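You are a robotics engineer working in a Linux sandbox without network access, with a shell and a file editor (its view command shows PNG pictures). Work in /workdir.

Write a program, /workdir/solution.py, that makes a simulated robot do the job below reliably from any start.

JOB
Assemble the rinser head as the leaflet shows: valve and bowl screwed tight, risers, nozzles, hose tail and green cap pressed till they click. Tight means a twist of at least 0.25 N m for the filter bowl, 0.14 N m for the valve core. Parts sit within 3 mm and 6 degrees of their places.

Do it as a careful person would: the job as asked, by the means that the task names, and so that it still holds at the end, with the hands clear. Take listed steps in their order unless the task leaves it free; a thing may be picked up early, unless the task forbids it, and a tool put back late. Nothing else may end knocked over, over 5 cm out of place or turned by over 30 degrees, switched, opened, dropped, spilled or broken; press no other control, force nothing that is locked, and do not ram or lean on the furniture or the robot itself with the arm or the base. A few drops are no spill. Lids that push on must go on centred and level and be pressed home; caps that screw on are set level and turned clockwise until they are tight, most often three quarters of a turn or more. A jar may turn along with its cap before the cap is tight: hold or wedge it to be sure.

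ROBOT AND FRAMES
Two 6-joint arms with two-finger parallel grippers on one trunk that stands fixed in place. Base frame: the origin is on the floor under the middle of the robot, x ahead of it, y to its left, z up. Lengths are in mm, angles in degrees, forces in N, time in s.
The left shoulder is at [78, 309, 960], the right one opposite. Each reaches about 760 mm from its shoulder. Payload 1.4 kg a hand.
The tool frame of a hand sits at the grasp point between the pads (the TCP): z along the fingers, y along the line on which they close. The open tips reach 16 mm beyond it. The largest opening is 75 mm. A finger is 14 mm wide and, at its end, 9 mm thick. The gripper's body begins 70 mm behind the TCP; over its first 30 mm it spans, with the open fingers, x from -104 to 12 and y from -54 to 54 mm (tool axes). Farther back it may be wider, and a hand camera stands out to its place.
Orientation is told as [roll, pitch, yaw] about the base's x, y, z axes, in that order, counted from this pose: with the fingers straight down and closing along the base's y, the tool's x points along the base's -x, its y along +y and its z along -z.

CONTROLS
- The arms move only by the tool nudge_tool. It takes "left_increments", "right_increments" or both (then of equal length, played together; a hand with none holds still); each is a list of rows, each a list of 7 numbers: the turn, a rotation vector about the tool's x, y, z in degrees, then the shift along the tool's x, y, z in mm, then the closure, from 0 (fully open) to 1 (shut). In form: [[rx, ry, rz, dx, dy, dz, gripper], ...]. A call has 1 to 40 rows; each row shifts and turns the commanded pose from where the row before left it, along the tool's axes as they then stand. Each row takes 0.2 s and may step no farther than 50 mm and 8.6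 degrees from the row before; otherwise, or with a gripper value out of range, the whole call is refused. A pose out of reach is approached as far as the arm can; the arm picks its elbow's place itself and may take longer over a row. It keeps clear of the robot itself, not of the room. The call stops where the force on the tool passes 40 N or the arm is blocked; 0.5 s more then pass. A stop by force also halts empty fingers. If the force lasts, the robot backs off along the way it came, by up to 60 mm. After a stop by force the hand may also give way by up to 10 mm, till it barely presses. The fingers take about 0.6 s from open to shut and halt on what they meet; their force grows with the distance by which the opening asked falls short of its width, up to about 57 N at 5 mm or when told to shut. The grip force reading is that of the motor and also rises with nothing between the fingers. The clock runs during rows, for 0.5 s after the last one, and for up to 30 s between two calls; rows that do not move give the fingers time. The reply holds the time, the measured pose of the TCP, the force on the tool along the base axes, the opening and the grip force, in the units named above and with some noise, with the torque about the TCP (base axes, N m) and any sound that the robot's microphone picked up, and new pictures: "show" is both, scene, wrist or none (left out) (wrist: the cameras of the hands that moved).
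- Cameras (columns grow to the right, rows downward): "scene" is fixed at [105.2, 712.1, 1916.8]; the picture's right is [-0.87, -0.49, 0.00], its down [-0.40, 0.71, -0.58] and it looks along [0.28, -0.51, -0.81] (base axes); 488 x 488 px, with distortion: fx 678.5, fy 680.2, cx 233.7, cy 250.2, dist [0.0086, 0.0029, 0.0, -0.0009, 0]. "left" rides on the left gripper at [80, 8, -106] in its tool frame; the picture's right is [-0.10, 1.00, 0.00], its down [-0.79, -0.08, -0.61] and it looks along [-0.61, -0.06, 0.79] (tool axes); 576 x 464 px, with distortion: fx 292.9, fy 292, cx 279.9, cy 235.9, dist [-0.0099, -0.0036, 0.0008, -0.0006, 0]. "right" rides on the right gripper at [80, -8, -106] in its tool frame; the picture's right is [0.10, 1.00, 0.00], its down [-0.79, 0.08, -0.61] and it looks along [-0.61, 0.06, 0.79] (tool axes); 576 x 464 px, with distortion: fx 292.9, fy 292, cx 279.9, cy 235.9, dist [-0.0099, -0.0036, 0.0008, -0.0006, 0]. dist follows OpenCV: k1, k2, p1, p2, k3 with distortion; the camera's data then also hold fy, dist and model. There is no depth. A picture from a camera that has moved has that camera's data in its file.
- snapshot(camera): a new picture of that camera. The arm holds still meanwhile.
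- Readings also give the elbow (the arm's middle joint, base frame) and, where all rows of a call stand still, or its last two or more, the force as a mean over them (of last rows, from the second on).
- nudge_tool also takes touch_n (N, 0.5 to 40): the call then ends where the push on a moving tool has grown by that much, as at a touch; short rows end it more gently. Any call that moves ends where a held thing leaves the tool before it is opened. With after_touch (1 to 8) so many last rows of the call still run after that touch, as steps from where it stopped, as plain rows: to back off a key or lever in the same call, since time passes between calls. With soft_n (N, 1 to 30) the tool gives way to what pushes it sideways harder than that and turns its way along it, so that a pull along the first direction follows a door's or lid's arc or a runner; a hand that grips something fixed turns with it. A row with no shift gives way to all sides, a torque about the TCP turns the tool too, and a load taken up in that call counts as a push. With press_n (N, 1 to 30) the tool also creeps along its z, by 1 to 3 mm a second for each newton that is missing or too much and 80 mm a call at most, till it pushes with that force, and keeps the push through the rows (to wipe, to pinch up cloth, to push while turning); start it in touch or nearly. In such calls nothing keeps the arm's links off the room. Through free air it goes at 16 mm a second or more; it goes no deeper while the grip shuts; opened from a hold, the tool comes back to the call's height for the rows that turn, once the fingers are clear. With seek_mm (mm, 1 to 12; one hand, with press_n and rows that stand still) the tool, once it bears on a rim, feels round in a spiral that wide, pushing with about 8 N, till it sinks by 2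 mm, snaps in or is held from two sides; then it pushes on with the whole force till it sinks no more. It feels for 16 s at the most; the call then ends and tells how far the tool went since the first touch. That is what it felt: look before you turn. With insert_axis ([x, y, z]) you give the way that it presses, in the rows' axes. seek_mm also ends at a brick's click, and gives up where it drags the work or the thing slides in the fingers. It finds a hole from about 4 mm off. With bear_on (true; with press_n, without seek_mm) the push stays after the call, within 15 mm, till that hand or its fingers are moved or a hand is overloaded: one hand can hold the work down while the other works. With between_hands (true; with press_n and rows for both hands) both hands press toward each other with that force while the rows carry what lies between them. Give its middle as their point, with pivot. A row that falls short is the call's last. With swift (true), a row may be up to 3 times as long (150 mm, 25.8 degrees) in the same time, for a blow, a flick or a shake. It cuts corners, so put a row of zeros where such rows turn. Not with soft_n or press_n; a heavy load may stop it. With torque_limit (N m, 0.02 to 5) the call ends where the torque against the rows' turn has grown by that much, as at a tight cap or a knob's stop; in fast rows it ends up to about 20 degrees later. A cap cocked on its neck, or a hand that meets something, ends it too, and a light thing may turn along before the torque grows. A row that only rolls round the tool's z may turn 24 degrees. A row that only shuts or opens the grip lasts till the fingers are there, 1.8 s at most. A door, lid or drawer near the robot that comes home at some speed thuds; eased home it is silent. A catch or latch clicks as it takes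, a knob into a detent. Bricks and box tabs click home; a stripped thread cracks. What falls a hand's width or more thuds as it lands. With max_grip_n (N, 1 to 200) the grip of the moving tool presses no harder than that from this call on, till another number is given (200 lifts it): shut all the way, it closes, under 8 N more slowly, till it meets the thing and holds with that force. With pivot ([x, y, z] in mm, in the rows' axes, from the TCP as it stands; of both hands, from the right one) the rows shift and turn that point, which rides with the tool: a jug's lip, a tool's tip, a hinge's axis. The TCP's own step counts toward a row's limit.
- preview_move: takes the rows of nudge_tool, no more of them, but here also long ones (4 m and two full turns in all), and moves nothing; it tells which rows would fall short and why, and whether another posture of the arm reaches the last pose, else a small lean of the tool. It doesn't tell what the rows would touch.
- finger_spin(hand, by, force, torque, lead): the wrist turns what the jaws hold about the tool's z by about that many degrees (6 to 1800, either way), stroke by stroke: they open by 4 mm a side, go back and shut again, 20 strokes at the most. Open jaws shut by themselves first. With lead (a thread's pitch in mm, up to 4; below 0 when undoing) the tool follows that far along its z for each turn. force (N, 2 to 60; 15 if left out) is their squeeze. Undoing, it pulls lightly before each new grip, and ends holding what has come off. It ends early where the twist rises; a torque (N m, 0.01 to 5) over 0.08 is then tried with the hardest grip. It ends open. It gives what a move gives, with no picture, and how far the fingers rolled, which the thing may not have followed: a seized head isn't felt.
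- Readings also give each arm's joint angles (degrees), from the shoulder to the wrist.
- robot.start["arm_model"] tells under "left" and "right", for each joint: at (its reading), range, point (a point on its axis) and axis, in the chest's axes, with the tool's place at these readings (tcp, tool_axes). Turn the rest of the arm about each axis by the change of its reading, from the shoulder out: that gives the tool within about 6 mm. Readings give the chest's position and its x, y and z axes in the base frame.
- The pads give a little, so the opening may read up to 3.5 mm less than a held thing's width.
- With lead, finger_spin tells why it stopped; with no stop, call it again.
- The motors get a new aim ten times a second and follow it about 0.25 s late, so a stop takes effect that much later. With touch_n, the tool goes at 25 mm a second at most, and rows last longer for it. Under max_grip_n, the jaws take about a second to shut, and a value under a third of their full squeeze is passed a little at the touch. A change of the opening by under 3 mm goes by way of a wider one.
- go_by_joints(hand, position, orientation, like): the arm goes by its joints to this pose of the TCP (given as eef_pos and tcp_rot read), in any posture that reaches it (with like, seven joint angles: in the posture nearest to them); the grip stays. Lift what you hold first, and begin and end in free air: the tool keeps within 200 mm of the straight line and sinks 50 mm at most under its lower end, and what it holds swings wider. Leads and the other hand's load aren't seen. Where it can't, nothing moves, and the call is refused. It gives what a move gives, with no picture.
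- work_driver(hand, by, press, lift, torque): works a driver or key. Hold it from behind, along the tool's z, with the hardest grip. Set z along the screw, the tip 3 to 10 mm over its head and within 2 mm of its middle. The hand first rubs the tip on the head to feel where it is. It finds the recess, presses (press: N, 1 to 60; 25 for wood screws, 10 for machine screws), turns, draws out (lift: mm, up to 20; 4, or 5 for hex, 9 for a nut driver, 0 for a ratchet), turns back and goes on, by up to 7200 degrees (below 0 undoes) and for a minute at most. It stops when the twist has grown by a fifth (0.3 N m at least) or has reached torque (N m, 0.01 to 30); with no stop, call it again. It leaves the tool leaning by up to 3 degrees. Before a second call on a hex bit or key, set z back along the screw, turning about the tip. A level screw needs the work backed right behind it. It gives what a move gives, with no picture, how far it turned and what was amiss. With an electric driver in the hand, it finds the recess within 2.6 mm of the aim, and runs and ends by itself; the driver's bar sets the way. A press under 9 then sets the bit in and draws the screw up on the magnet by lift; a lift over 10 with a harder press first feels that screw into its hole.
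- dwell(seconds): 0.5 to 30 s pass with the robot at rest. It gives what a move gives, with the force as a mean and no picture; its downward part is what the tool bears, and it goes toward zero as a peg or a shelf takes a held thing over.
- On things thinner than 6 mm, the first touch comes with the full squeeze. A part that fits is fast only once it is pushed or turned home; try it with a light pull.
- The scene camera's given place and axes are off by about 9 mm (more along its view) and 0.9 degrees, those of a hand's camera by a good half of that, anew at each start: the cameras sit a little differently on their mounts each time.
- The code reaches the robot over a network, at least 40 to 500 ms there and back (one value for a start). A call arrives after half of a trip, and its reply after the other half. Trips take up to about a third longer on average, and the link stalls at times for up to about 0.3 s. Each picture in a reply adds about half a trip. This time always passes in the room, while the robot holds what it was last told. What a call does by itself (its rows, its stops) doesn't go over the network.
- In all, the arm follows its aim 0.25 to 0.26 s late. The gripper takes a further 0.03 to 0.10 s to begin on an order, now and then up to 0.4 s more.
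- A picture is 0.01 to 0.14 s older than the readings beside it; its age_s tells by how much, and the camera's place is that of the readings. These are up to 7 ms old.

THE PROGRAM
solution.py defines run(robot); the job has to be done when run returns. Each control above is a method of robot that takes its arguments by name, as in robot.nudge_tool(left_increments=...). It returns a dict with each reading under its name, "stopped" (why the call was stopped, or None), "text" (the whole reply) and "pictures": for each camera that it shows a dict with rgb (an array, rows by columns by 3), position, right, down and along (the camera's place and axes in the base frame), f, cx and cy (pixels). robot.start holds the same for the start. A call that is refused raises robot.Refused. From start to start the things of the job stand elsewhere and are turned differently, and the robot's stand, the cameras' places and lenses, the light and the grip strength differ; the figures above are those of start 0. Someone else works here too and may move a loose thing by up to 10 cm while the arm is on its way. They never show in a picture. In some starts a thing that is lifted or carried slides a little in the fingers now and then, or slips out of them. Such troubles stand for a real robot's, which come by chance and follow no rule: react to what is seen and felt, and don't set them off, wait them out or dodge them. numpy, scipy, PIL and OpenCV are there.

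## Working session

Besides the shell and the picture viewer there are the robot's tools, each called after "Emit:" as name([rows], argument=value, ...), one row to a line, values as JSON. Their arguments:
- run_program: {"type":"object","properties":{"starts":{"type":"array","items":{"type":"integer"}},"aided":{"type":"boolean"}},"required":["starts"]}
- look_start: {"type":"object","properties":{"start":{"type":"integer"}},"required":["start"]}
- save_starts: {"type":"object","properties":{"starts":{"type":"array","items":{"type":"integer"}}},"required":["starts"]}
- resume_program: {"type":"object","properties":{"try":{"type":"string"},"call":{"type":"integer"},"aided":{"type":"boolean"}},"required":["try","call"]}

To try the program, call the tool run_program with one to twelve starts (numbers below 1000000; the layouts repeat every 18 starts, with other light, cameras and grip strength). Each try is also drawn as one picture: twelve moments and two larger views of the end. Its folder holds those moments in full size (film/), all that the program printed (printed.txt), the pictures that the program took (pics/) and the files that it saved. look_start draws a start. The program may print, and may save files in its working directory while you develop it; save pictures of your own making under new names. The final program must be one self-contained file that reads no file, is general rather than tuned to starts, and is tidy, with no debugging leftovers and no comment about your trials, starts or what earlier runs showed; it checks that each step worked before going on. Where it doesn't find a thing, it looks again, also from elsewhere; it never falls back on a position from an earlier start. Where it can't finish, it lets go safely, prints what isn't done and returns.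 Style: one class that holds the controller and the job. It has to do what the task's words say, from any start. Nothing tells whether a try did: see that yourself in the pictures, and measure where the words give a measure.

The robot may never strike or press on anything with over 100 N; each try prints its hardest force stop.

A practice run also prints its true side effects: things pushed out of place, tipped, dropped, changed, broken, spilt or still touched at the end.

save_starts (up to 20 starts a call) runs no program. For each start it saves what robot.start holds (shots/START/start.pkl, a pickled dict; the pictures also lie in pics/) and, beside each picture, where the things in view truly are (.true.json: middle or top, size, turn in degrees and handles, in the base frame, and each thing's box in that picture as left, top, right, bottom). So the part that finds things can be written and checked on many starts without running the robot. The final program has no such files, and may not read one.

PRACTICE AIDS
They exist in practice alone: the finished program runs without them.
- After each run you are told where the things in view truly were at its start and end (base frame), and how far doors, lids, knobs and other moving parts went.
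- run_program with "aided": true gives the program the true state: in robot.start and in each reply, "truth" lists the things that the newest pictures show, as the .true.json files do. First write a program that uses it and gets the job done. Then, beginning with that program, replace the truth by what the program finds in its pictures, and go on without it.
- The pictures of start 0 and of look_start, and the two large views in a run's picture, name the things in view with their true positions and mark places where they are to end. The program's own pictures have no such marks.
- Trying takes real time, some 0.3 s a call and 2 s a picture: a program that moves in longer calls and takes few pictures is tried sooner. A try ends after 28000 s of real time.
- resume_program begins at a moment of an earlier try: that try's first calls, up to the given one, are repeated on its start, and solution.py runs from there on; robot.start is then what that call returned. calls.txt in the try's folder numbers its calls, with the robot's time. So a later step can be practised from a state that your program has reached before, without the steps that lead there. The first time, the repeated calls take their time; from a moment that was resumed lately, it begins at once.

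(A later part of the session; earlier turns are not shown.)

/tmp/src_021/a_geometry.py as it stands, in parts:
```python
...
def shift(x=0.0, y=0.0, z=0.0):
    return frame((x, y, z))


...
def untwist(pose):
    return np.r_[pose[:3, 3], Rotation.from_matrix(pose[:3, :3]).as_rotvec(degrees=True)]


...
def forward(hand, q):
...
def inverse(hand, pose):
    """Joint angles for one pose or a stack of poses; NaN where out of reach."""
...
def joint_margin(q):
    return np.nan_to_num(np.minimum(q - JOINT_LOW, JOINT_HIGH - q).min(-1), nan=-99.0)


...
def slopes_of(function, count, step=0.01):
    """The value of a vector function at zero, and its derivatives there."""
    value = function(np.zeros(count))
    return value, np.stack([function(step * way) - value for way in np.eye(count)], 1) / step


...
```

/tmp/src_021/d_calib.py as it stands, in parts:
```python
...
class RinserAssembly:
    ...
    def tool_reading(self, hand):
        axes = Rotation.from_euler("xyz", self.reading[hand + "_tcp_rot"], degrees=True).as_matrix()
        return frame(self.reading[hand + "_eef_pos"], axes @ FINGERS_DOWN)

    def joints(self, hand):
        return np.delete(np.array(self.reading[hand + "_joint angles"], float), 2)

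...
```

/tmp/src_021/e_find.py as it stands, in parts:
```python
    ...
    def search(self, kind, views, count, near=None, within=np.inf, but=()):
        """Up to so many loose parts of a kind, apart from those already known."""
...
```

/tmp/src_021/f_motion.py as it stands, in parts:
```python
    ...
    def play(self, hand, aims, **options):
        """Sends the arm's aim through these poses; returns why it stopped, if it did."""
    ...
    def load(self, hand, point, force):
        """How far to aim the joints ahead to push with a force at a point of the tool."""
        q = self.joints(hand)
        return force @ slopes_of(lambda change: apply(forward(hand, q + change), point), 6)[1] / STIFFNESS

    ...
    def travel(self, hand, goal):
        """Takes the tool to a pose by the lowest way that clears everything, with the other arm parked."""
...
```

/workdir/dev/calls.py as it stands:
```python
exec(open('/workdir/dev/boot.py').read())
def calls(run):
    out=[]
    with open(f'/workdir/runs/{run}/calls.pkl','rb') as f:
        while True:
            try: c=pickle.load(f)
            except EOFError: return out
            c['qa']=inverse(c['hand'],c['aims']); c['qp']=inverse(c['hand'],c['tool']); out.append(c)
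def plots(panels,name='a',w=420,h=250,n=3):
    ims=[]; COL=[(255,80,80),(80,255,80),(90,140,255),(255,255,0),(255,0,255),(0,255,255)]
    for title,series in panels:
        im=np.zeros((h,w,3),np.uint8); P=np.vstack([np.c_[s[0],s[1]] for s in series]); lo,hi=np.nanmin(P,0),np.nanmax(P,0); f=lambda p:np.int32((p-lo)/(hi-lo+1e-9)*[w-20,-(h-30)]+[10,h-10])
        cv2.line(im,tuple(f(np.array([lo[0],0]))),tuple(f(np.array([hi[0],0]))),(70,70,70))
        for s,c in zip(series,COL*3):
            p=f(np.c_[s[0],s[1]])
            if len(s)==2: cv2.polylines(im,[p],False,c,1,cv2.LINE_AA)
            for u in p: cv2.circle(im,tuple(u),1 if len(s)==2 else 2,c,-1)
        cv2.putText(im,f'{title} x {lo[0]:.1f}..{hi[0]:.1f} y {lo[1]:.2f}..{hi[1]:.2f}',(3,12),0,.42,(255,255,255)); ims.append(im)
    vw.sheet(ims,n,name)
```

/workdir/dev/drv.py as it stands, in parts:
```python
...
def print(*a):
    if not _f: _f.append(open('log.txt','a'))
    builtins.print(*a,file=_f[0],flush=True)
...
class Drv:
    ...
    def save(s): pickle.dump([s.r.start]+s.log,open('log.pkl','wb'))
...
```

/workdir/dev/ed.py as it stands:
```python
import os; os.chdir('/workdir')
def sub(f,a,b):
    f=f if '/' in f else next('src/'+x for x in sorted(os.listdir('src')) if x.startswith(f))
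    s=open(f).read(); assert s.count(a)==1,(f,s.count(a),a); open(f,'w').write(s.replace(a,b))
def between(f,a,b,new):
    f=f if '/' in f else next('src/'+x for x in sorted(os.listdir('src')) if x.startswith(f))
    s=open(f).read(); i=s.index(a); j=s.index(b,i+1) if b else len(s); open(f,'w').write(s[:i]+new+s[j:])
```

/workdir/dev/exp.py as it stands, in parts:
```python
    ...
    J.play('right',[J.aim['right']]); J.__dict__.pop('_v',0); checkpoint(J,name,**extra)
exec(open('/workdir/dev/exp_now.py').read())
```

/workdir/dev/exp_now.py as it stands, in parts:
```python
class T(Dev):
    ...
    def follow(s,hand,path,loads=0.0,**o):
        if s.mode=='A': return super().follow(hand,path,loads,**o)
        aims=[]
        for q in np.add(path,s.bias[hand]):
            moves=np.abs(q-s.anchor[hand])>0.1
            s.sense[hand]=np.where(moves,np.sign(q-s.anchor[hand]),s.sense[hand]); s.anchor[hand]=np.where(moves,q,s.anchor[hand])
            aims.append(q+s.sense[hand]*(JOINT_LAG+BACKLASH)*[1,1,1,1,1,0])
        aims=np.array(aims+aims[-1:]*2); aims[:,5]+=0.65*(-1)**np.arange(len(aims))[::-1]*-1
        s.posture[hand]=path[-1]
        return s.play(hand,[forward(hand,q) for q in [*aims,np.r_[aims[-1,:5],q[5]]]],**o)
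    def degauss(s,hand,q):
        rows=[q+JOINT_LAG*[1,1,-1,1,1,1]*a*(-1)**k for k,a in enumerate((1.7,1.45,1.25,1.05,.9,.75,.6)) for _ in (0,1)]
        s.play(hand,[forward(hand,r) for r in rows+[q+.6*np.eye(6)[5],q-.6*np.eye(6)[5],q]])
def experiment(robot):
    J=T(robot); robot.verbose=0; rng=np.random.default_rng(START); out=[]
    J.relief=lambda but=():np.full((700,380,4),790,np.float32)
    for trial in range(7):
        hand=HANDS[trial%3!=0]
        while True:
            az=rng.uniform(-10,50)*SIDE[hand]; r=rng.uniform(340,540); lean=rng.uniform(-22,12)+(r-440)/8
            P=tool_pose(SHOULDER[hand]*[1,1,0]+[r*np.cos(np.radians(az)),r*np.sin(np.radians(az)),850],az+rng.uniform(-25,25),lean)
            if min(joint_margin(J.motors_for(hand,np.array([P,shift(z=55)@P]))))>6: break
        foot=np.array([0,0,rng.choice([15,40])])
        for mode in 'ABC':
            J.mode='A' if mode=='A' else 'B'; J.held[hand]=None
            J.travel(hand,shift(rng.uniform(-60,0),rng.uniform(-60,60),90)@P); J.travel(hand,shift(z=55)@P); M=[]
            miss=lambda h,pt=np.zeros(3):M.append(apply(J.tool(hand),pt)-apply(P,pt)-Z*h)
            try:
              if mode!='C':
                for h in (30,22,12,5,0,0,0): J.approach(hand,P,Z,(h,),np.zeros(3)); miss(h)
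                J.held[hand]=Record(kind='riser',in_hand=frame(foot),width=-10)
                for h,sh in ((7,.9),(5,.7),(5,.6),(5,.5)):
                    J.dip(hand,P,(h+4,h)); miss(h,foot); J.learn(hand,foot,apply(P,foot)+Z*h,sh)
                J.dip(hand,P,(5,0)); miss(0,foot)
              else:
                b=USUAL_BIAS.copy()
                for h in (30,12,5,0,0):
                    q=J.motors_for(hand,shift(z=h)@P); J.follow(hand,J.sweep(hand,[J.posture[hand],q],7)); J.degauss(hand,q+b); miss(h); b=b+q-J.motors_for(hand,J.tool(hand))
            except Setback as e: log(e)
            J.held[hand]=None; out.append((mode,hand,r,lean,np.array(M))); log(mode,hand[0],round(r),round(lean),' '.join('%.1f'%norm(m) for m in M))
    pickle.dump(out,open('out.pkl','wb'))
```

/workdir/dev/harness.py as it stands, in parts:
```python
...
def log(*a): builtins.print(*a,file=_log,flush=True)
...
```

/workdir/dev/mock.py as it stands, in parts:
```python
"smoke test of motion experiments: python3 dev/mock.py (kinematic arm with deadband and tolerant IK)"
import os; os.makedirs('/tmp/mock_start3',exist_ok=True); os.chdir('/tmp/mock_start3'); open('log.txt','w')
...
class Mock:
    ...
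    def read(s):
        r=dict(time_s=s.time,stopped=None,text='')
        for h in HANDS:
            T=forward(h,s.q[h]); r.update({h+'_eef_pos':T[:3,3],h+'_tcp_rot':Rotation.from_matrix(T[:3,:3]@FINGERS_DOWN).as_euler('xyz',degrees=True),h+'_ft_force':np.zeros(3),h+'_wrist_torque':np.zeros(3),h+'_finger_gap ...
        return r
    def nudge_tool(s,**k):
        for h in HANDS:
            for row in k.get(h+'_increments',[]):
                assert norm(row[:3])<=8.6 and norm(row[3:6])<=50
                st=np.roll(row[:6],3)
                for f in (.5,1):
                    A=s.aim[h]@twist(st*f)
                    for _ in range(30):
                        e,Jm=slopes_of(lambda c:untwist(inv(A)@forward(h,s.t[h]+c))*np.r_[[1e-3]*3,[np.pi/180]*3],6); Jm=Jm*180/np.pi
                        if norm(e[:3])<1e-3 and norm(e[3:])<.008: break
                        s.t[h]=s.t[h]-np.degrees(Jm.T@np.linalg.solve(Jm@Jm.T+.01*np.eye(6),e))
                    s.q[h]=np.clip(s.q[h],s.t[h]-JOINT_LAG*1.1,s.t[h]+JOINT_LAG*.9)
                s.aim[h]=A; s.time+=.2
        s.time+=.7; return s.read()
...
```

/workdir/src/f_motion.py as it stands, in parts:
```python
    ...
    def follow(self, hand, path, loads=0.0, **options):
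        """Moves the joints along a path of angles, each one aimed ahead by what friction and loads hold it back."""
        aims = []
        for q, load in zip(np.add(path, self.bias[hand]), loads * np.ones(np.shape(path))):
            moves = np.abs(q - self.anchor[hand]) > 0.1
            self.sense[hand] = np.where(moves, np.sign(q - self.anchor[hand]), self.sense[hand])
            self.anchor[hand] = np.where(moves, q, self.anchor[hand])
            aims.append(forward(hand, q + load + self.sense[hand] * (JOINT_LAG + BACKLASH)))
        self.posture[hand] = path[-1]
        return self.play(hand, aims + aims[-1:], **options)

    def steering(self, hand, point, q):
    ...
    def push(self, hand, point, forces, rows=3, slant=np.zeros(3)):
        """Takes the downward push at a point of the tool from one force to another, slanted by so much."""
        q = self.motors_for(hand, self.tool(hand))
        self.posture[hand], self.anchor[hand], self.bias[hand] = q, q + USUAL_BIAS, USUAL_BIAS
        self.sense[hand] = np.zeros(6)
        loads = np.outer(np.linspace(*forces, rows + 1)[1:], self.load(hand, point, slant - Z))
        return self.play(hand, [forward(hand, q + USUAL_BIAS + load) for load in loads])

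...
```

```bash
cd /workdir; export OMP_NUM_THREADS=1 OPENBLAS_NUM_THREADS=1; cat > /tmp/a.py <<'E'
exec(open('/workdir/dev/calls.py').read())
import sys
C=calls(sys.argv[1]); a,b=map(int,sys.argv[2:4])
f=lambda v:' '.join('%6.2f'%x for x in v)
for p,c in zip(C[a-1:b],C[a:b]):
    print(c['n'],c['chain'][1][:5],len(c['aims'])-1,'dA',f(c['qa'][-1]-p['qa'][-1]),'| dq',f(c['qp']-p['qp']),'| lag',f(c['qa'][-1]-c['qp']))
E
python3 - <<'E'
exec(open('/workdir/dev/calls.py').read())
C=calls('023_start8'); print([ (c['n']) for c in C if 'travel' in c['chain']][:40])
O=pickle.load(open('/workdir/runs/023_start8/out.pkl','rb')); print(O[6][4]); print(O[7][4])
E
```

```text
[1, 2, 3, 16, 17, 30, 31, 42, 43, 44, 57, 58, 71, 72, 83, 84, 97, 98, 111, 112, 123, 124, 125, 138, 139, 152, 153, 164, 165, 166, 179, 180, 193, 194, 205, 206, 219, 220, 233, 234]
[[-2.63  1.67  0.49]
 [-0.63 -0.12  0.9 ]
 [ 1.17  0.57  2.75]
 [-1.07 -1.11 -2.52]
 [ 0.45  0.17  0.16]
 [-0.2   0.94  0.06]
 [ 0.32 -0.11 -0.55]
 [ 0.66  0.12  1.41]
 [-0.2   0.97  0.86]
 [-1.2   0.08 -0.95]
 [ 0.69 -0.61 -0.26]
 [ 0.25  0.21 -0.68]]
[[-3.48  0.61 -0.65]
 [ 0.5  -0.01  2.32]
 [ 1.62 -0.47  0.54]
 [-1.97  2.46 -1.35]
 [ 0.14 -0.93 -0.41]
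 [-0.71  0.76 -0.03]
 [ 5.06  0.72  3.1 ]
 [-4.56 -2.31 -3.51]
 [ 0.37 -0.85  0.35]
 [-0.44 -0.36  0.05]
 [-0.63  0.1  -1.88]
 [ 0.48 -0.97  0.83]]
```

```bash
cd /workdir; export OMP_NUM_THREADS=1 OPENBLAS_NUM_THREADS=1; python3 /tmp/a.py 023_start8 83 110; echo; python3 /tmp/a.py 023_start8 16 29
```

```text
84 follo 5 dA   3.19  15.00 -15.35   0.61  -0.39   3.17 | dq   2.76  12.94 -13.02   0.44  -0.53   3.02 | lag   0.23   1.50  -2.02   0.29  -0.13   0.14
85 follo 5 dA  -0.00   2.02   3.63  -4.03  -0.00  -0.00 | dq   0.16   2.54   1.71  -3.62  -0.00   0.03 | lag   0.07   0.98  -0.10  -0.12  -0.13   0.12
86 follo 3 dA  -0.09  -0.83   1.70  -2.25   1.67   0.00 | dq  -0.04   0.08   1.35  -1.80   1.14   0.18 | lag   0.02   0.07   0.25  -0.57   0.40  -0.07
87 follo 3 dA   0.00   0.10   2.30  -2.84   0.06   0.00 | dq   0.04   0.10   1.52  -2.29   0.21   0.07 | lag  -0.02   0.07   1.03  -1.13   0.24  -0.14
88 follo 3 dA   0.00  -0.00   2.08  -2.26  -0.02  -0.00 | dq  -0.08  -0.09   3.00  -2.94  -0.09  -0.08 | lag   0.06   0.16   0.11  -0.45   0.31  -0.06
89 follo 2 dA   0.00  -0.10   0.58  -1.03  -0.12   0.00 | dq   0.03   0.03   0.33  -0.90  -0.04   0.05 | lag   0.03   0.03   0.37  -0.57   0.23  -0.11
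90 follo 2 dA   0.00   0.00   0.05   0.03  -0.94   0.00 | dq   0.04  -0.03   0.07  -0.04  -0.31  -0.06 | lag  -0.02   0.05   0.35  -0.51  -0.40  -0.05
91 follo 2 dA   0.00   0.10   0.01   0.05   1.17  -0.00 | dq  -0.07   0.01   0.12  -0.14   0.31   0.03 | lag   0.05   0.14   0.23  -0.32   0.45  -0.08
92 follo 9 dA   0.00   0.00  -1.59   1.97  -0.07   0.00 | dq   0.09  -0.07  -1.85   2.24  -0.01   0.07 | lag  -0.03   0.22   0.48  -0.59   0.39  -0.16
93 follo 9 dA  -0.00  -0.10   0.75  -0.77  -0.05  -0.00 | dq  -0.00   0.02   0.52  -0.57  -0.11   0.10 | lag  -0.03   0.10   0.71  -0.80   0.44  -0.26
94 follo 9 dA   0.10   0.10   0.13  -0.11   0.18   0.00 | dq   0.14   0.05   0.38  -0.22   0.34   0.03 | lag  -0.07   0.15   0.46  -0.69   0.28  -0.29
95 follo 9 dA   0.10  -0.00  -0.17   0.07   0.11  -0.00 | dq  -0.03  -0.01  -0.20  -0.01  -0.03  -0.02 | lag   0.06   0.16   0.49  -0.61   0.42  -0.27
96 follo 10 dA  -0.10   0.00   1.07  -1.26  -0.12   0.00 | dq  -0.03   0.02   1.16  -1.43  -0.12  -0.02 | lag  -0.01   0.14   0.40  -0.44   0.43  -0.24
97 trave 8 dA  -4.35 -19.77  10.13  10.03  -1.44  -3.94 | dq  -4.30 -18.87  10.14   9.79  -0.91  -4.11 | lag  -0.05  -0.76   0.39  -0.20  -0.10  -0.08
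98 trave 7 dA   4.33  18.47 -20.67   2.41  -0.43   3.49 | dq   4.11  16.99 -19.81   2.42  -0.27   3.49 | lag   0.17   0.72  -0.48  -0.21  -0.25  -0.07
99 appro 7 dA  -0.00   2.02   3.63  -4.03  -0.00  -0.00 | dq   0.05   1.84   3.47  -4.08  -0.10   0.09 | lag   0.13   0.91  -0.32  -0.16  -0.15  -0.17
100 appro 5 dA  -0.09  -0.83   1.44  -2.20   1.53  -0.00 | dq  -0.01   0.00   0.76  -1.66   1.13   0.03 | lag   0.05   0.08   0.36  -0.70   0.25  -0.20
101 appro 5 dA   0.00   0.10   2.62  -3.00  -0.07   0.00 | dq  -0.03  -0.01   2.57  -3.19  -0.00  -0.01 | lag   0.08   0.19   0.41  -0.50   0.18  -0.19
102 appro 5 dA  -0.10  -0.00   1.71  -1.84  -1.25  -0.00 | dq   0.08   0.02   2.08  -2.15  -0.83   0.08 | lag  -0.10   0.17   0.05  -0.20  -0.23  -0.27
103 appro 4 dA   0.10  -0.10   0.76  -1.07   1.77   0.00 | dq   0.01   0.01   0.75  -1.00   1.23   0.02 | lag  -0.01   0.06   0.06  -0.26   0.31  -0.30
104 appro 4 dA   0.00   0.00  -0.07   0.02  -1.16   0.00 | dq  -0.05  -0.05   0.03  -0.04  -0.82  -0.05 | lag   0.04   0.10  -0.04  -0.20  -0.03  -0.25
105 appro 4 dA   0.00  -0.00  -1.18  -0.00   1.20   0.00 | dq  -0.03  -0.04  -0.98  -0.00   0.74   0.10 | lag   0.07   0.15  -0.25  -0.20   0.42  -0.35
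106 dip 11 dA  -0.10   0.00   0.45   1.74  -0.51   0.00 | dq   0.05   0.05   0.46   1.68  -0.37  -0.23 | lag  -0.09   0.09  -0.26  -0.14   0.28  -0.13
107 dip 11 dA   0.10  -0.00  -0.54  -0.34   0.05  -0.00 | dq  -0.04  -0.02  -0.69  -0.22   0.07   0.10 | lag   0.05   0.11  -0.11  -0.26   0.26  -0.22
108 dip 11 dA   0.00  -0.00   0.06  -0.09  -0.18   0.00 | dq   0.02  -0.04   0.17  -0.09  -0.21  -0.08 | lag   0.03   0.15  -0.21  -0.26   0.29  -0.14
109 dip 11 dA   0.00   0.00  -0.01  -0.05  -0.02   0.00 | dq  -0.01   0.04   0.36  -0.46  -0.18  -0.11 | lag   0.04   0.11  -0.59   0.15   0.45  -0.03
110 dip 12 dA   0.00   0.00   0.86  -1.09   0.06   0.00 | dq  -0.03  -0.08   0.59  -0.77   0.18   0.08 | lag   0.07   0.19  -0.32  -0.17   0.33  -0.12

17 trave 7 dA   7.67   7.09  -0.85  -5.40  -0.26   6.84 | dq   7.26   6.15  -1.13  -5.01  -0.31   6.56 | lag   0.36   0.15  -0.05  -0.15  -0.15   0.32
18 appro 7 dA   0.00   2.64   2.82  -2.66   0.00   0.00 | dq   0.29   2.11   2.95  -2.85  -0.06   0.09 | lag   0.08   0.68  -0.17   0.04  -0.09   0.22
19 appro 5 dA  -0.14  -0.51   1.32  -1.95   1.52  -0.00 | dq   0.02  -0.08   1.12  -1.83   1.35   0.12 | lag  -0.09   0.25   0.02  -0.07   0.09   0.11
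20 appro 5 dA  -0.00  -0.10   2.37  -2.89  -1.06  -0.00 | dq  -0.12  -0.03   2.14  -2.67  -0.74   0.08 | lag   0.03   0.17   0.25  -0.29  -0.23   0.03
21 appro 5 dA   0.00  -0.10   1.80  -2.22   1.13   0.00 | dq   0.04  -0.15   1.96  -2.35   0.77  -0.06 | lag  -0.01   0.22   0.09  -0.16   0.14   0.09
22 appro 4 dA  -0.00  -0.10   1.21  -1.58  -1.22  -0.00 | dq  -0.05  -0.08   1.27  -1.75  -0.83  -0.15 | lag   0.04   0.20   0.03   0.01  -0.25   0.24
23 appro 4 dA   0.00  -0.00   0.05   0.03   1.12   0.00 | dq   0.03   0.08   0.08  -0.00   0.80   0.23 | lag   0.01   0.12   0.00   0.05   0.07   0.01
24 appro 4 dA   0.00   0.00  -0.11   0.89  -1.22   0.00 | dq  -0.03  -0.12   0.17   0.51  -0.96  -0.13 | lag   0.04   0.24  -0.28   0.43  -0.19   0.14
25 dip 11 dA  -0.00   0.00  -1.66   0.82   0.34  -0.00 | dq  -0.11   0.17  -1.96   1.36   0.38  -0.11 | lag   0.15   0.08   0.01  -0.12  -0.22   0.25
26 dip 11 dA  -0.20   0.00   0.45  -0.23  -0.49  -0.00 | dq   0.01  -0.01   0.48  -0.24  -0.49   0.21 | lag  -0.05   0.08  -0.01  -0.11  -0.22   0.05
27 dip 11 dA   0.00  -0.00  -0.01   0.03   0.22   0.00 | dq  -0.02  -0.06  -0.06   0.11   0.20  -0.12 | lag  -0.04   0.15   0.03  -0.19  -0.21   0.16
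28 dip 11 dA   0.00  -0.10   0.09  -0.10   0.02   0.00 | dq  -0.05   0.01   0.11  -0.12   0.09   0.25 | lag   0.01   0.04   0.02  -0.17  -0.28  -0.09
29 dip 12 dA  -0.00   0.10   1.10  -1.42  -0.04  -0.00 | dq   0.07  -0.06   0.79  -1.23  -0.02  -0.23 | lag  -0.06   0.20   0.33  -0.35  -0.30   0.14
```

```bash
cd /workdir; export OMP_NUM_THREADS=1 OPENBLAS_NUM_THREADS=1; cat > /tmp/b.py <<'E'
exec(open('/workdir/dev/calls.py').read())
rows=[]
for run in ('023_start3','023_start8','023_start16'):
    C=calls(run)
    for p,c in zip(C,C[1:]):
        if p['hand']!=c['hand']: continue
        h=c['hand']; q=c['qp']; T0=forward(h,q)
        Jm=slopes_of(lambda d:np.r_[forward(h,q+d)[:3,3]/1000,np.radians(untwist(forward(h,q+d)@inv(T0))[3:])],6)[1]*180/np.pi
        tau=-Jm.T@np.r_[c['F'],c['T']]
        mode=0 if 'degauss' not in c['chain'] and abs(c['qa'][-1,5]-c['qa'][-2,5])<.2 else 2 if 'degauss' in c['chain'] else 1
        rows.append(np.r_[mode,'dip' in c['chain'],c['qa'][-1]-q,np.degrees(tau/[80,80,80,10,10,10]),q,q-p['qp'],'travel' in c['chain']])
R=np.array(rows); np.save('/tmp/R.npy',R)
for m in (0,1,2):
    r=R[(R[:,0]==m)&((R[:,1]==1)|(m==2))]; print('mode',m,len(r)); print(' lag mean',r[:,2:8].mean(0),'sd',r[:,2:8].std(0)); print(' tau mean',r[:,8:14].mean(0),'sd',r[:,8:14].std(0)); print(' corr',np.array([np.corrcoef(r[:,2+j],r[:,8+j])[0,1] for j in range(6)]))
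    print(np.corrcoef(r[:,3:6].T).round(2).tolist())
plots([(f'j{j+1} lag vs tau',[(R[R[:,0]==m,8+j],R[R[:,0]==m,2+j],1) for m in (0,1,2)]) for j in range(6)],'a')
E
python3 /tmp/b.py
```

```text
mode 0 105
 lag mean [ 0.05  0.09  0.21 -0.23  0.19  0.03] sd [0.13 0.08 0.56 0.7  0.37 0.18]
 tau mean [ 0.01  0.17  0.23  1.04 -0.02  0.02] sd [0.16 0.18 0.2  1.17 0.54 0.19]
 corr [-0.2   0.06 -0.28 -0.01  0.28 -0.24]
[[1.0, -0.01, -0.3], [-0.01, 1.0, -0.82], [-0.3, -0.82, 1.0]]
mode 1 105
 lag mean [ 0.05  0.13 -0.4   0.23  0.07  0.11] sd [0.13 0.1  0.62 0.7  0.22 0.19]
 tau mean [ 0.    0.07  0.12  0.59 -0.02 -0.01] sd [0.14 0.18 0.26 1.62 0.48 0.19]
 corr [-0.17 -0.02 -0.01 -0.03  0.21 -0.06]
[[1.0, -0.3, -0.06], [-0.3, 1.0, -0.83], [-0.06, -0.83, 1.0]]
mode 2 105
 lag mean [ 0.1   0.12 -1.    0.69 -0.05  0.07] sd [0.25 0.43 0.7  0.92 0.16 0.22]
 tau mean [ 0.01 -0.04 -0.01  0.1  -0.03  0.04] sd [0.18 0.22 0.32 1.9  0.55 0.21]
 corr [-0.14  0.02  0.01  0.13  0.13 -0.17]
[[1.0, -0.01, -0.41], [-0.01, 1.0, -0.87], [-0.41, -0.87, 1.0]]
```

View /workdir/v/a.png

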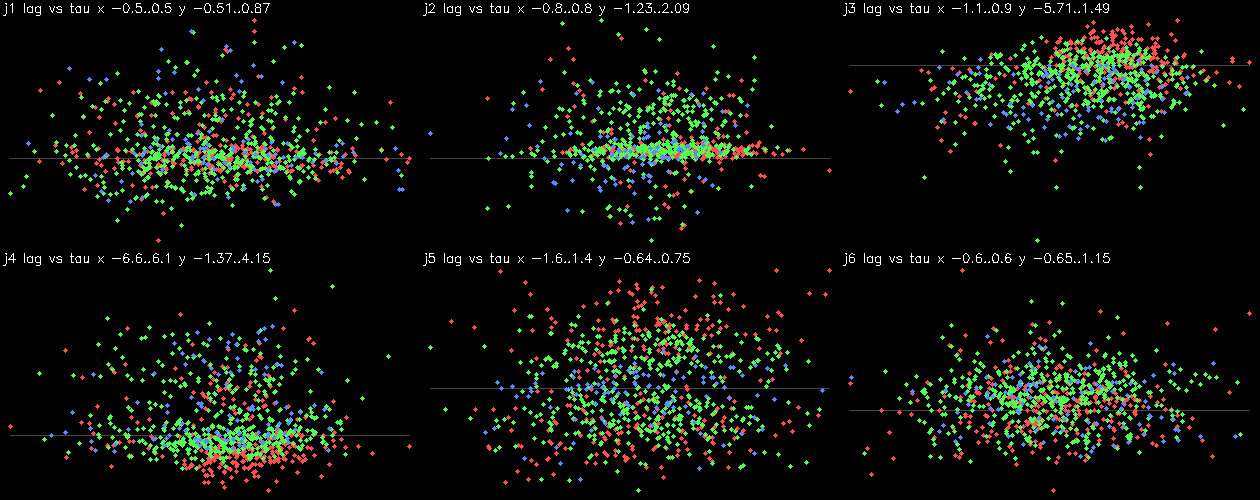

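```bash
cd /workdir; export OMP_NUM_THREADS=1 OPENBLAS_NUM_THREADS=1; cat > /tmp/c.py <<'E'
exec(open('/workdir/dev/calls.py').read())
P=[]
for run in ('023_start3','023_start8','023_start16'):
    C=[c for c in calls(run) if c['hand']=='right']
    n=np.array([c['n'] for c in C]); L=np.array([c['qa'][-1]-c['qp'] for c in C])
    P.append((run+' lag j2 j3 j4',[(n,L[:,j]) for j in (1,2,3)]))
plots(P,'a',1300,260,1)
E
python3 /tmp/c.py; python3 /tmp/a.py 023_start8 124 141 | cut -c1-170
```

```text
125 follo 5 dA   4.49  14.10 -13.86  -0.25  -1.59   4.44 | dq   4.24  14.72 -14.32  -0.18  -0.74   4.29 | lag   0.32   0.39  -0.22  -0.78  -0.31   0.57
126 follo 5 dA  -0.00   2.92   2.57  -2.52   0.00   0.00 | dq   0.05   2.72   2.10  -2.77  -0.26   0.19 | lag   0.28   0.60   0.24  -0.53  -0.05   0.38
127 follo 3 dA  -0.30  -0.54   1.52  -2.31   1.20   0.00 | dq  -0.05  -0.05   1.08  -2.12   0.66   0.02 | lag   0.03   0.11   0.69  -0.72   0.50   0.36
128 follo 3 dA   0.00  -0.00   2.50  -2.97  -0.02  -0.00 | dq  -0.03  -0.13   3.21  -3.59   0.02   0.06 | lag   0.06   0.24  -0.03  -0.11   0.45   0.29
129 follo 3 dA  -0.10  -0.20   1.14  -1.69  -1.17  -0.00 | dq  -0.07  -0.08   0.79  -1.24  -0.59   0.11 | lag   0.03   0.12   0.32  -0.56  -0.12   0.18
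130 follo 2 dA  -0.10   0.00   1.35  -1.80   0.08   0.00 | dq  -0.04  -0.10   1.60  -2.01   0.04  -0.05 | lag  -0.03   0.23   0.07  -0.34  -0.08   0.23
131 follo 2 dA  -0.00  -0.10  -0.02  -0.04   1.06   0.00 | dq  -0.04   0.09  -0.17   0.13   0.40   0.06 | lag   0.01   0.03   0.23  -0.52   0.58   0.17
132 follo 2 dA   0.00   0.00   0.01  -0.03  -1.11  -0.00 | dq   0.10  -0.05   0.24  -0.36  -0.22   0.00 | lag  -0.09   0.09  -0.00  -0.19  -0.30   0.17
133 follo 9 dA   0.10  -0.00  -1.61   2.11   0.29   0.00 | dq  -0.01   0.04  -2.20   2.75   0.08  -0.00 | lag   0.02   0.05   0.58  -0.83  -0.09   0.18
134 follo 9 dA  -0.00   0.10   0.86  -0.95   0.04  -0.00 | dq   0.14  -0.05   0.99  -1.16   0.15   0.13 | lag  -0.11   0.20   0.45  -0.62  -0.20   0.05
135 follo 9 dA   0.10  -0.00   0.02   0.04   0.23  -0.00 | dq  -0.10   0.05   0.02   0.00   0.21   0.01 | lag   0.08   0.15   0.45  -0.59  -0.18   0.04
136 follo 9 dA  -0.10   0.00  -0.05   0.07  -0.24   0.00 | dq   0.05  -0.02  -0.06   0.09  -0.09  -0.05 | lag  -0.07   0.17   0.45  -0.60  -0.33   0.09
137 follo 10 dA   0.10   0.00   1.08  -1.38   0.06  -0.00 | dq   0.03  -0.07   1.16  -1.39  -0.03  -0.08 | lag   0.01   0.24   0.37  -0.59  -0.24   0.17
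138 trave 8 dA  -1.88 -11.72  -4.70  15.51  -0.23  -1.79 | dq  -1.64 -11.36  -3.48  14.88  -0.36  -1.62 | lag  -0.23  -0.12  -0.85   0.04  -0.12  -0.00
139 trave 7 dA   2.18   9.53  -4.67  -4.04   0.72   1.34 | dq   1.83   8.67  -4.85  -3.84   0.13   1.11 | lag   0.12   0.74  -0.67  -0.16   0.46   0.23
140 appro 7 dA  -0.00   2.92   2.57  -2.52   0.00  -0.00 | dq   0.18   2.88   1.84  -2.33   0.27   0.33 | lag  -0.06   0.79   0.06  -0.35   0.19  -0.10
141 appro 5 dA   0.00  -0.74   1.60  -2.39   0.63   0.00 | dq  -0.11  -0.11   1.40  -2.15   0.43  -0.23 | lag   0.05   0.16   0.26  -0.59   0.40   0.13
```

View /workdir/v/a.png

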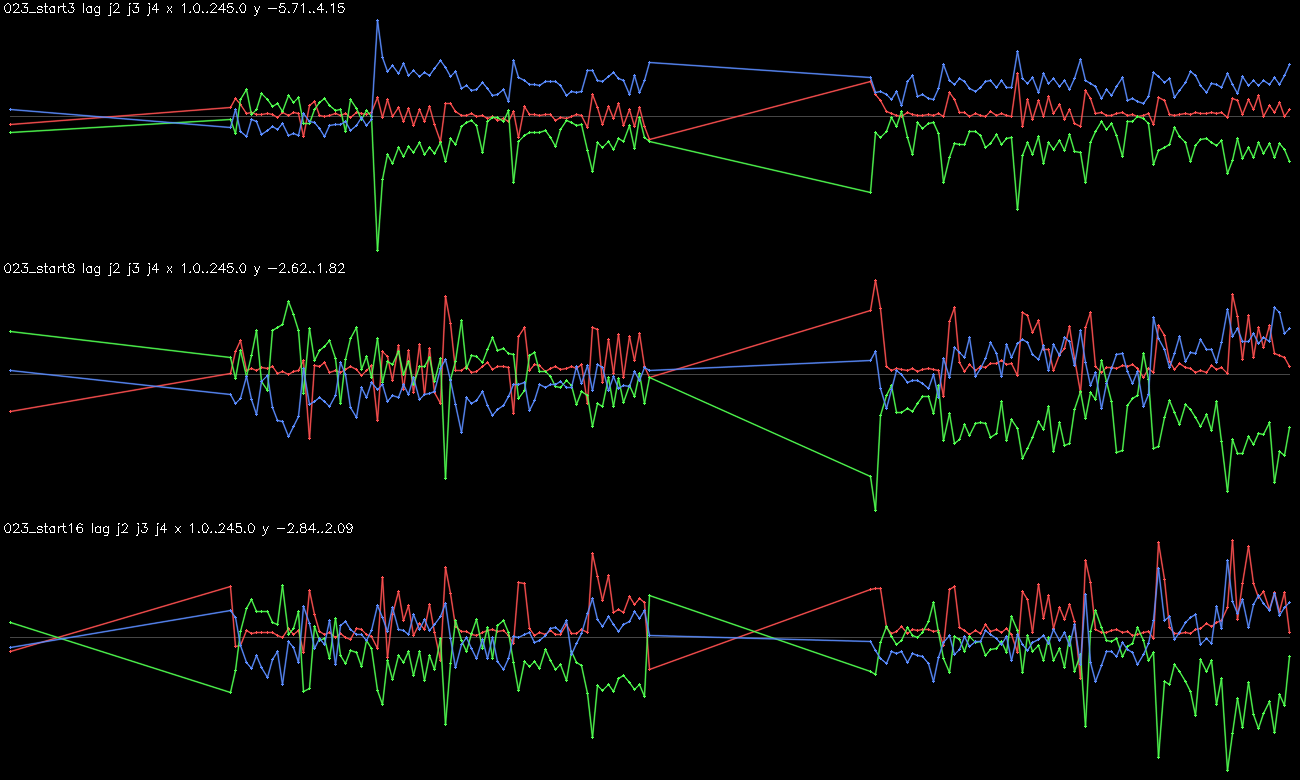

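```bash
cd /workdir; export OMP_NUM_THREADS=1 OPENBLAS_NUM_THREADS=1; cat > /tmp/c.py <<'E'
exec(open('/workdir/dev/calls.py').read())
for run in ('023_start3','023_start8','023_start16'):
    C=calls(run); print(run)
    for h in HANDS:
        out=[]; worst=99
        for c in (c for c in C if c['hand']==h):
            worst=min(worst,joint_margin(c['qa']).min())
            if 'degauss' in c['chain']:
                out.append(np.r_[(c['aims'][-1]-c['tool'])[:3,3],untwist(c['aims'][-1]@inv(c['tool']))[3:]])
                if len(out)==5: print(' ',h,c['n'],np.mean(out,0).round(1),np.std(out,0).round(1)[:3],'margin %.1f'%worst); out=[]; worst=99
E
python3 /tmp/c.py; grep -h -A3 "preview" runs/00*/log.txt | head -12 | cut -c1-400; grep -h "go_by" runs/0*/calls.txt | head -3
```

```text
023_start3
  left 41 [ 1.5 -0.4  0.2  0.  -0.3 -0. ] [0.6 0.3 0.5] margin 11.9
  left 163 [ 1.5 -0.8  0.6  0.1 -0.3 -0. ] [0.4 0.5 0.9] margin 6.3
  left 285 [ 3.4  0.   1.6 -0.  -0.6  0.2] [0.8 0.2 0.4] margin 6.7
  right 82 [-4.5  3.9  9.2 -0.   0.2  0.2] [0.6 0.2 0.5] margin -3.0
  right 122 [-2.3  3.4  7.8 -0.1  0.1  0.2] [0.7 0.3 0.9] margin 2.8
  right 204 [-1.9  4.3  7.4  0.1  0.1  0.3] [0.5 0.5 1.3] margin 6.8
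  right 244 [1.6 3.3 6.3 0.1 0.1 0.4] [0.8 0.1 0.6] margin 10.8
023_start8
  left 41 [ 2.1 -1.1  1.1  0.  -0.5 -0.1] [0.6 0.4 0.4] margin 10.1
  left 163 [ 1.3 -0.5 -0.7  0.1 -0.2  0.1] [0.8 0.4 0.6] margin 3.9
  left 285 [ 3.6 -0.9 -0.6 -0.1 -0.3  0.3] [0.9 0.6 1.9] margin -1.2
  right 82 [ 1.9 -0.4  2.   0.2 -0.6  0.1] [0.5 0.3 1.1] margin 0.1
  right 122 [ 2.2  1.2  1.4  0.2 -0.5  0.3] [0.6 0.5 1.1] margin 5.4
  right 204 [ 2.9  0.5  1.9  0.  -0.3  0.2] [1.  0.5 2.4] margin 6.2
  right 244 [ 2.9  2.1  4.   0.1 -0.3  0.4] [1.  0.4 1.7] margin 20.4
023_start16
  left 41 [ 1.1  0.6  0.1 -0.3 -0.1  0.1] [0.3 0.3 0.4] margin 8.9
  left 163 [-0.  -1.4 13.5 -0.4  0.1 -0.2] [0.4 0.3 1. ] margin -2.5
  left 285 [ 0.3 -2.3 12.5 -0.4  0.2 -0.1] [0.5 0.5 0.8] margin 6.8
  right 82 [ 1.4  0.7  1.4  0.1 -0.1 -0.3] [0.8 0.2 1.5] margin 0.8
  right 122 [ 2.1  1.2 -0.5 -0.  -0.1 -0.3] [0.4 0.5 0.7] margin 7.1
  right 204 [ 1.5  1.1  0.1  0.  -0.1 -0.2] [0.2 0.3 0.6] margin 6.4
  right 244 [ 3.3 -0.5 -0.8  0.   0.1 -0.4] [0.6 0.6 1.2] margin 14.9
[71] preview every row is in reach
[72] preview right hand would fall short: row 1, 2 (row 1: joint 2 at its end (1 is at the shoulder); short by 85.0 mm and 0.0 degrees; no clear posture reaches the last pose from here)
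[73] 122.8 slide<experiment r13 {'touch_n': 4} p=[488.1, -250.0, 783.3] F=[0.2, -0.1, 1.7] T=[-0.01, 0.02, 0.03] g=0.0/43.5 stopped in row 12 (right hand): the force on the tool changed by as much as was asked; the commanded pose now lies on the row's line, as far along as the tool got stopped in row 12 (right hand): the force on the tool changed by as much as was asked; the commanded pose now lie
touch z [ 487.65 -250.82  764.19] 764.6
[74] 124.0 experiment<_run_code r3  p=[488.2, -249.9, 783.4] F=[-0.1, -1.0, 1.0] T=[0.01, 0.03, -0.01] g=0.0/43.5 
--
[67] preview every row is in reach
[68] preview right hand would fall short: row 1, 2 (row 1: the arm is stretched; short by 106.0 mm and 0.0 degrees; no clear posture reaches the last pose from here)
[69] 136.9 slide<experiment r13 {'touch_n': 4} p=[501.7, -272.3, 781.1] F=[0.2, 0.3, 1.3] T=[0.01, 0.07, 0.01] g=0.2/36.4 stopped in row 12 (right hand): the force on the tool changed by as much as was asked; the commanded pose now lies on the row's line, as far along as the tool got stopped in row 12 (right hand): the force on the tool changed by as much as was asked; the commanded pose now lies 
touch z [ 502.04 -271.46  764.6 ] 764.6
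[70] 138.3 experiment<_run_code r3  p=[501.7, -272.3, 781.2] F=[-0.3, -0.3, 0.1] T=[-0.01, -0.01, 0.0] g=0.2/36.1 
```

```bash
cd /workdir
python3 - <<'E'
exec(open('/workdir/dev/ed.py').read())
sub('f_motion','''            aims.append(forward(hand, q + load + self.sense[hand] * (JOINT_LAG + BACKLASH)))''','''            aims.append(q + load + self.sense[hand] * (JOINT_LAG + BACKLASH))''')
sub('f_motion','''        return self.play(hand, aims + aims[-1:], **options)
''','''        return self.drive(hand, aims + aims[-1:], **options)

    def drive(self, hand, aims, **options):
        """Sends the arm's aim through these joint angles, which are kept clear of the joints' ends."""
        return self.play(hand, [forward(hand, q) for q in np.clip(aims, JOINT_LOW + 1, JOINT_HIGH - 1)], **options)

    def restate_aim(self, hand):
        """Tells the robot the arm's aim outright: stops and rows that fall short put the count of rows off."""
        aim = self.aim[hand]
        angles = Rotation.from_matrix(aim[:3, :3] @ FINGERS_DOWN).as_euler("xyz", degrees=True)
        try:
            self.reading = self.robot.go_by_joints(hand=hand, position=aim[:3, 3].tolist(), orientation=angles.tolist(),
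                                                   like=list(self.reading[hand + "_joint angles"]))
        except self.robot.Refused:
            pass
''')
sub('f_motion','''        return self.play(hand, [forward(hand, q + USUAL_BIAS + load) for load in loads])''','''        return self.drive(hand, q + USUAL_BIAS + loads)''')
s=open('dev/exp_now.py').read()
s=s.replace("return s.play(hand,[forward(hand,q) for q in [*aims,np.r_[aims[-1,:5],q[5]]]],**o)","return s.drive(hand,[*aims,np.r_[aims[-1,:5],q[5]]],**o)")
s=s.replace("s.play(hand,[forward(hand,r) for r in rows+[q+.6*np.eye(6)[5],q-.6*np.eye(6)[5],q]])","s.drive(hand,rows+[q+.6*np.eye(6)[5],q-.6*np.eye(6)[5],q])")
s=s.replace("J.travel(hand,shift(z=55)@P); M=[]","""J.travel(hand,shift(z=55)@P); M=[]
            a,t=J.tool_reading(hand),J.reading['time_s']; robot.verbose=trial<1; J.restate_aim(hand); robot.verbose=0; log('sync',untwist(inv(a)@J.tool_reading(hand)).round(1),round(J.reading['time_s']-t,1),inverse(hand,J.aim[hand])-J.joints(hand))""").replace('range(7)','range(6)')
open('dev/exp_now.py','w').write(s)
s=open('dev/mock.py').read()
s=s.replace("    def nudge_tool","    def go_by_joints(s,**k): return s.read()\n    def nudge_tool")
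open('dev/mock.py','w').write(s)
E
export OMP_NUM_THREADS=1 OPENBLAS_NUM_THREADS=1; python3 dev/mock.py | tail -4
```

```text
sync [ 0.  0.  0.  0. -0.  0.] 0.0 [ 0.24  0.82  0.61 -0.33  0.46  0.25]
C r 383 0 2.0 0.2 0.1 0.0 0.0
cpu 32 rss 102
```

```bash
cd /workdir; python3 - <<'E'
import re,glob,numpy as np
rows=[]
for f in sorted(glob.glob('runs/01[79]_*/log.txt')):
    for l in open(f):
        m=re.search(r'## held (\w+) err \[(.*?)\] tilt ([\d.]+)/(\d+).* d \[(.*?)\] q ([\d.]+) s (-?[\d.]+)',l)
        if m: rows.append((m[1],f[5:-8],np.array(m[2].split(),float),float(m[3]),int(m[4]),np.array(m[5].split(),float),float(m[6]),float(m[7])))
for k in sorted({r[0] for r in rows}):
    R=[r for r in rows if r[0]==k]; big=[r for r in R if np.abs(r[5][:3]).max()>4 or abs(r[5][3])>6]
    print(k,len(R),'err sd',np.median(np.abs([r[2] for r in R]),0),'score',np.percentile([r[7] for r in R],[5,50]).round(2),'big',len(big))
    for r in big[:14]: print('   ',r[1],'err',r[2],'tilt',r[3],r[4],'d',r[5],r[7])
E
```

```text
bar 39 err sd [1.1 1.5 0.7] score [1.14 1.63] big 0
bowl 15 err sd [0.6 0.9 0.5] score [0.71 1.19] big 0
cartridge 10 err sd [0.75 1.65 0.5 ] score [0.84 1.39] big 0
nozzle 77 err sd [0.9 1.  0.8] score [0.69 1.52] big 6
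    017_start13 err [2.9 1.9 3.4] tilt 19.5 1 d [  9.1   0.1  -5.1 -19.7] 1.03
    017_start4 err [-1.3  0.7  0.6] tilt 19.6 2 d [-3.5  0.  -1.1 19.9] 1.43
    017_start4 err [-2.4 -0.7  2.8] tilt 1.8 1 d [-1.3  0.1  4.4 -1. ] 1.52
    017_start4 err [ -0.1 -11.3  -2.1] tilt 112.9 61 d [  1.7  -0.4   8.7 -22.6] 0.45
    017_start4 err [-13.8 -10.9 -15.5] tilt 82.0 84 d [-6.4 -0.4 10.1  7.9] 0.59
    019_start16 err [ -3.4  -7.6 -16.6] tilt 31.5 1 d [  0.9  -0.3  14.6 -30.9] 1.17
riser 76 err sd [0.9 1.3 0.6] score [1.3 1.7] big 2
    017_start8 err [ 1.5  0.8 -0.1] tilt 8.0 1 d [-6.   0.1  3.1  9. ] 1.55
    017_start8 err [ 4.7 -3.  -2.4] tilt 9.3 2 d [-3.3 -0.1  5.3  9.1] 1.57
seal 10 err sd [1.2  1.3  0.85] score [1.38 1.56] big 0
```

Emit:
run_program(starts=[8,16], aided=true)

```text
start 8: the program ran to its end; ended at 612 s after 262 calls; force stops 0; side effects: none; picture: runs/024_start8/film.png
truly, at the start (base frame, mm): rinser manifold middle [548.0, -301.0, 760.0], turned -173.0 degrees; bowl seal middle [490.0, 40.0, 759.0], turned -90.0 degrees; filter cartridge middle [371.0, 228.0, 770.0], turned 127.0 degrees; spray bar middle [522.0, 211.0, 753.0], turned 0.0 degrees; filter bowl middle [470.0, -58.0, 781.0], turned -82.0 degrees; hose tail middle [373.0, -242.0, 763.0], turned 150.0 degrees; valve core middle [633.0, -72.0, 760.0], turned 133.0 degrees; valve cap middle [377.0, -183.0, 750.0], turned -161.0 degrees; riser pipe middle [623.0, 152.0, 770.0], turned -29.0 degrees; riser pipe middle [633.0, -21.0, 770.0], turned -54.0 degrees; spray nozzle middle [523.0, -28.0, 762.0], turned 74.0 degrees; spray nozzle middle [374.0, 6.0, 753.0], turned -51.0 degrees; spray nozzle middle [556.0, 143.0, 762.0], turned -122.0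 degrees; spray nozzle middle [486.0, 146.0, 762.0], turned 154.0 degrees; rinser parts board middle [490.0, 40.0, 753.0], turned -90.0 degrees
truly, at the end (base frame, mm): rinser manifold middle [548.0, -301.0, 760.0], turned -173.0 degrees; bowl seal middle [490.0, 40.0, 759.0], turned -90.0 degrees; filter cartridge middle [371.0, 228.0, 770.0], turned 127.0 degrees; spray bar middle [522.0, 211.0, 753.0], turned 0.0 degrees; filter bowl middle [470.0, -58.0, 781.0], turned -82.0 degrees; hose tail middle [373.0, -242.0, 763.0], turned 150.0 degrees; valve core middle [633.0, -72.0, 760.0], turned 133.0 degrees; valve cap middle [377.0, -183.0, 750.0], turned -161.0 degrees; riser pipe middle [623.0, 152.0, 770.0], turned -29.0 degrees; riser pipe middle [633.0, -21.0, 770.0], turned -54.0 degrees; spray nozzle middle [523.0, -28.0, 762.0], turned 74.0 degrees; spray nozzle middle [374.0, 6.0, 753.0], turned -51.0 degrees; spray nozzle middle [556.0, 143.0, 762.0], turned -122.0 degrees; spray nozzle middle [486.0, 146.0, 762.0], turned 154.0 degrees; rinser parts board middle [490.0, 40.0, 753.0], turned -90.0 degrees; leaflet middle [844.0, 30.0, 873.0], turned -103.0 degrees

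start 16: the program ran to its end; ended at 610 s after 262 calls; force stops 0; side effects: none; picture: runs/024_start16/film.png
truly, at the start (base frame, mm): rinser manifold middle [516.0, -320.0, 760.0], turned -94.0 degrees; bowl seal middle [513.0, 56.0, 759.0], turned -94.0 degrees; filter cartridge middle [524.0, -134.0, 770.0], turned 49.0 degrees; spray bar middle [585.0, 93.0, 762.0], turned -94.0 degrees; filter bowl middle [683.0, 124.0, 772.0], turned 87.0 degrees; hose tail middle [530.0, 183.0, 772.0], turned 115.0 degrees; valve core middle [621.0, -134.0, 760.0], turned -12.0 degrees; valve cap middle [671.0, 28.0, 750.0], turned -65.0 degrees; riser pipe middle [435.0, 281.0, 770.0], turned 134.0 degrees; riser pipe middle [504.0, 293.0, 770.0], turned 127.0 degrees; spray nozzle middle [572.0, -75.0, 762.0], turned 92.0 degrees; spray nozzle middle [481.0, -53.0, 762.0], turned 134.0 degrees; spray nozzle middle [491.0, 253.0, 753.0], turned 132.0 degrees; spray nozzle middle [645.0, -214.0, 753.0], turned -92.0 degrees; rinser parts board middle [513.0, 56.0, 753.0], turned -94.0 degrees
truly, at the end (base frame, mm): rinser manifold middle [516.0, -320.0, 760.0], turned -94.0 degrees; bowl seal middle [513.0, 56.0, 759.0], turned -94.0 degrees; filter cartridge middle [524.0, -134.0, 770.0], turned 49.0 degrees; spray bar middle [585.0, 93.0, 762.0], turned -94.0 degrees; filter bowl middle [683.0, 124.0, 772.0], turned 87.0 degrees; hose tail middle [530.0, 183.0, 772.0], turned 115.0 degrees; valve core middle [621.0, -134.0, 760.0], turned -12.0 degrees; valve cap middle [671.0, 28.0, 750.0], turned -65.0 degrees; riser pipe middle [435.0, 281.0, 770.0], turned 134.0 degrees; riser pipe middle [504.0, 293.0, 770.0], turned 127.0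 degrees; spray nozzle middle [572.0, -75.0, 762.0], turned 92.0 degrees; spray nozzle middle [481.0, -53.0, 762.0], turned 134.0 degrees; spray nozzle middle [491.0, 253.0, 753.0], turned 132.0 degrees; spray nozzle middle [645.0, -214.0, 753.0], turned -92.0 degrees; rinser parts board middle [513.0, 56.0, 753.0], turned -94.0 degrees; leaflet middle [845.0, -67.0, 873.0], turned -91.0 degrees
```

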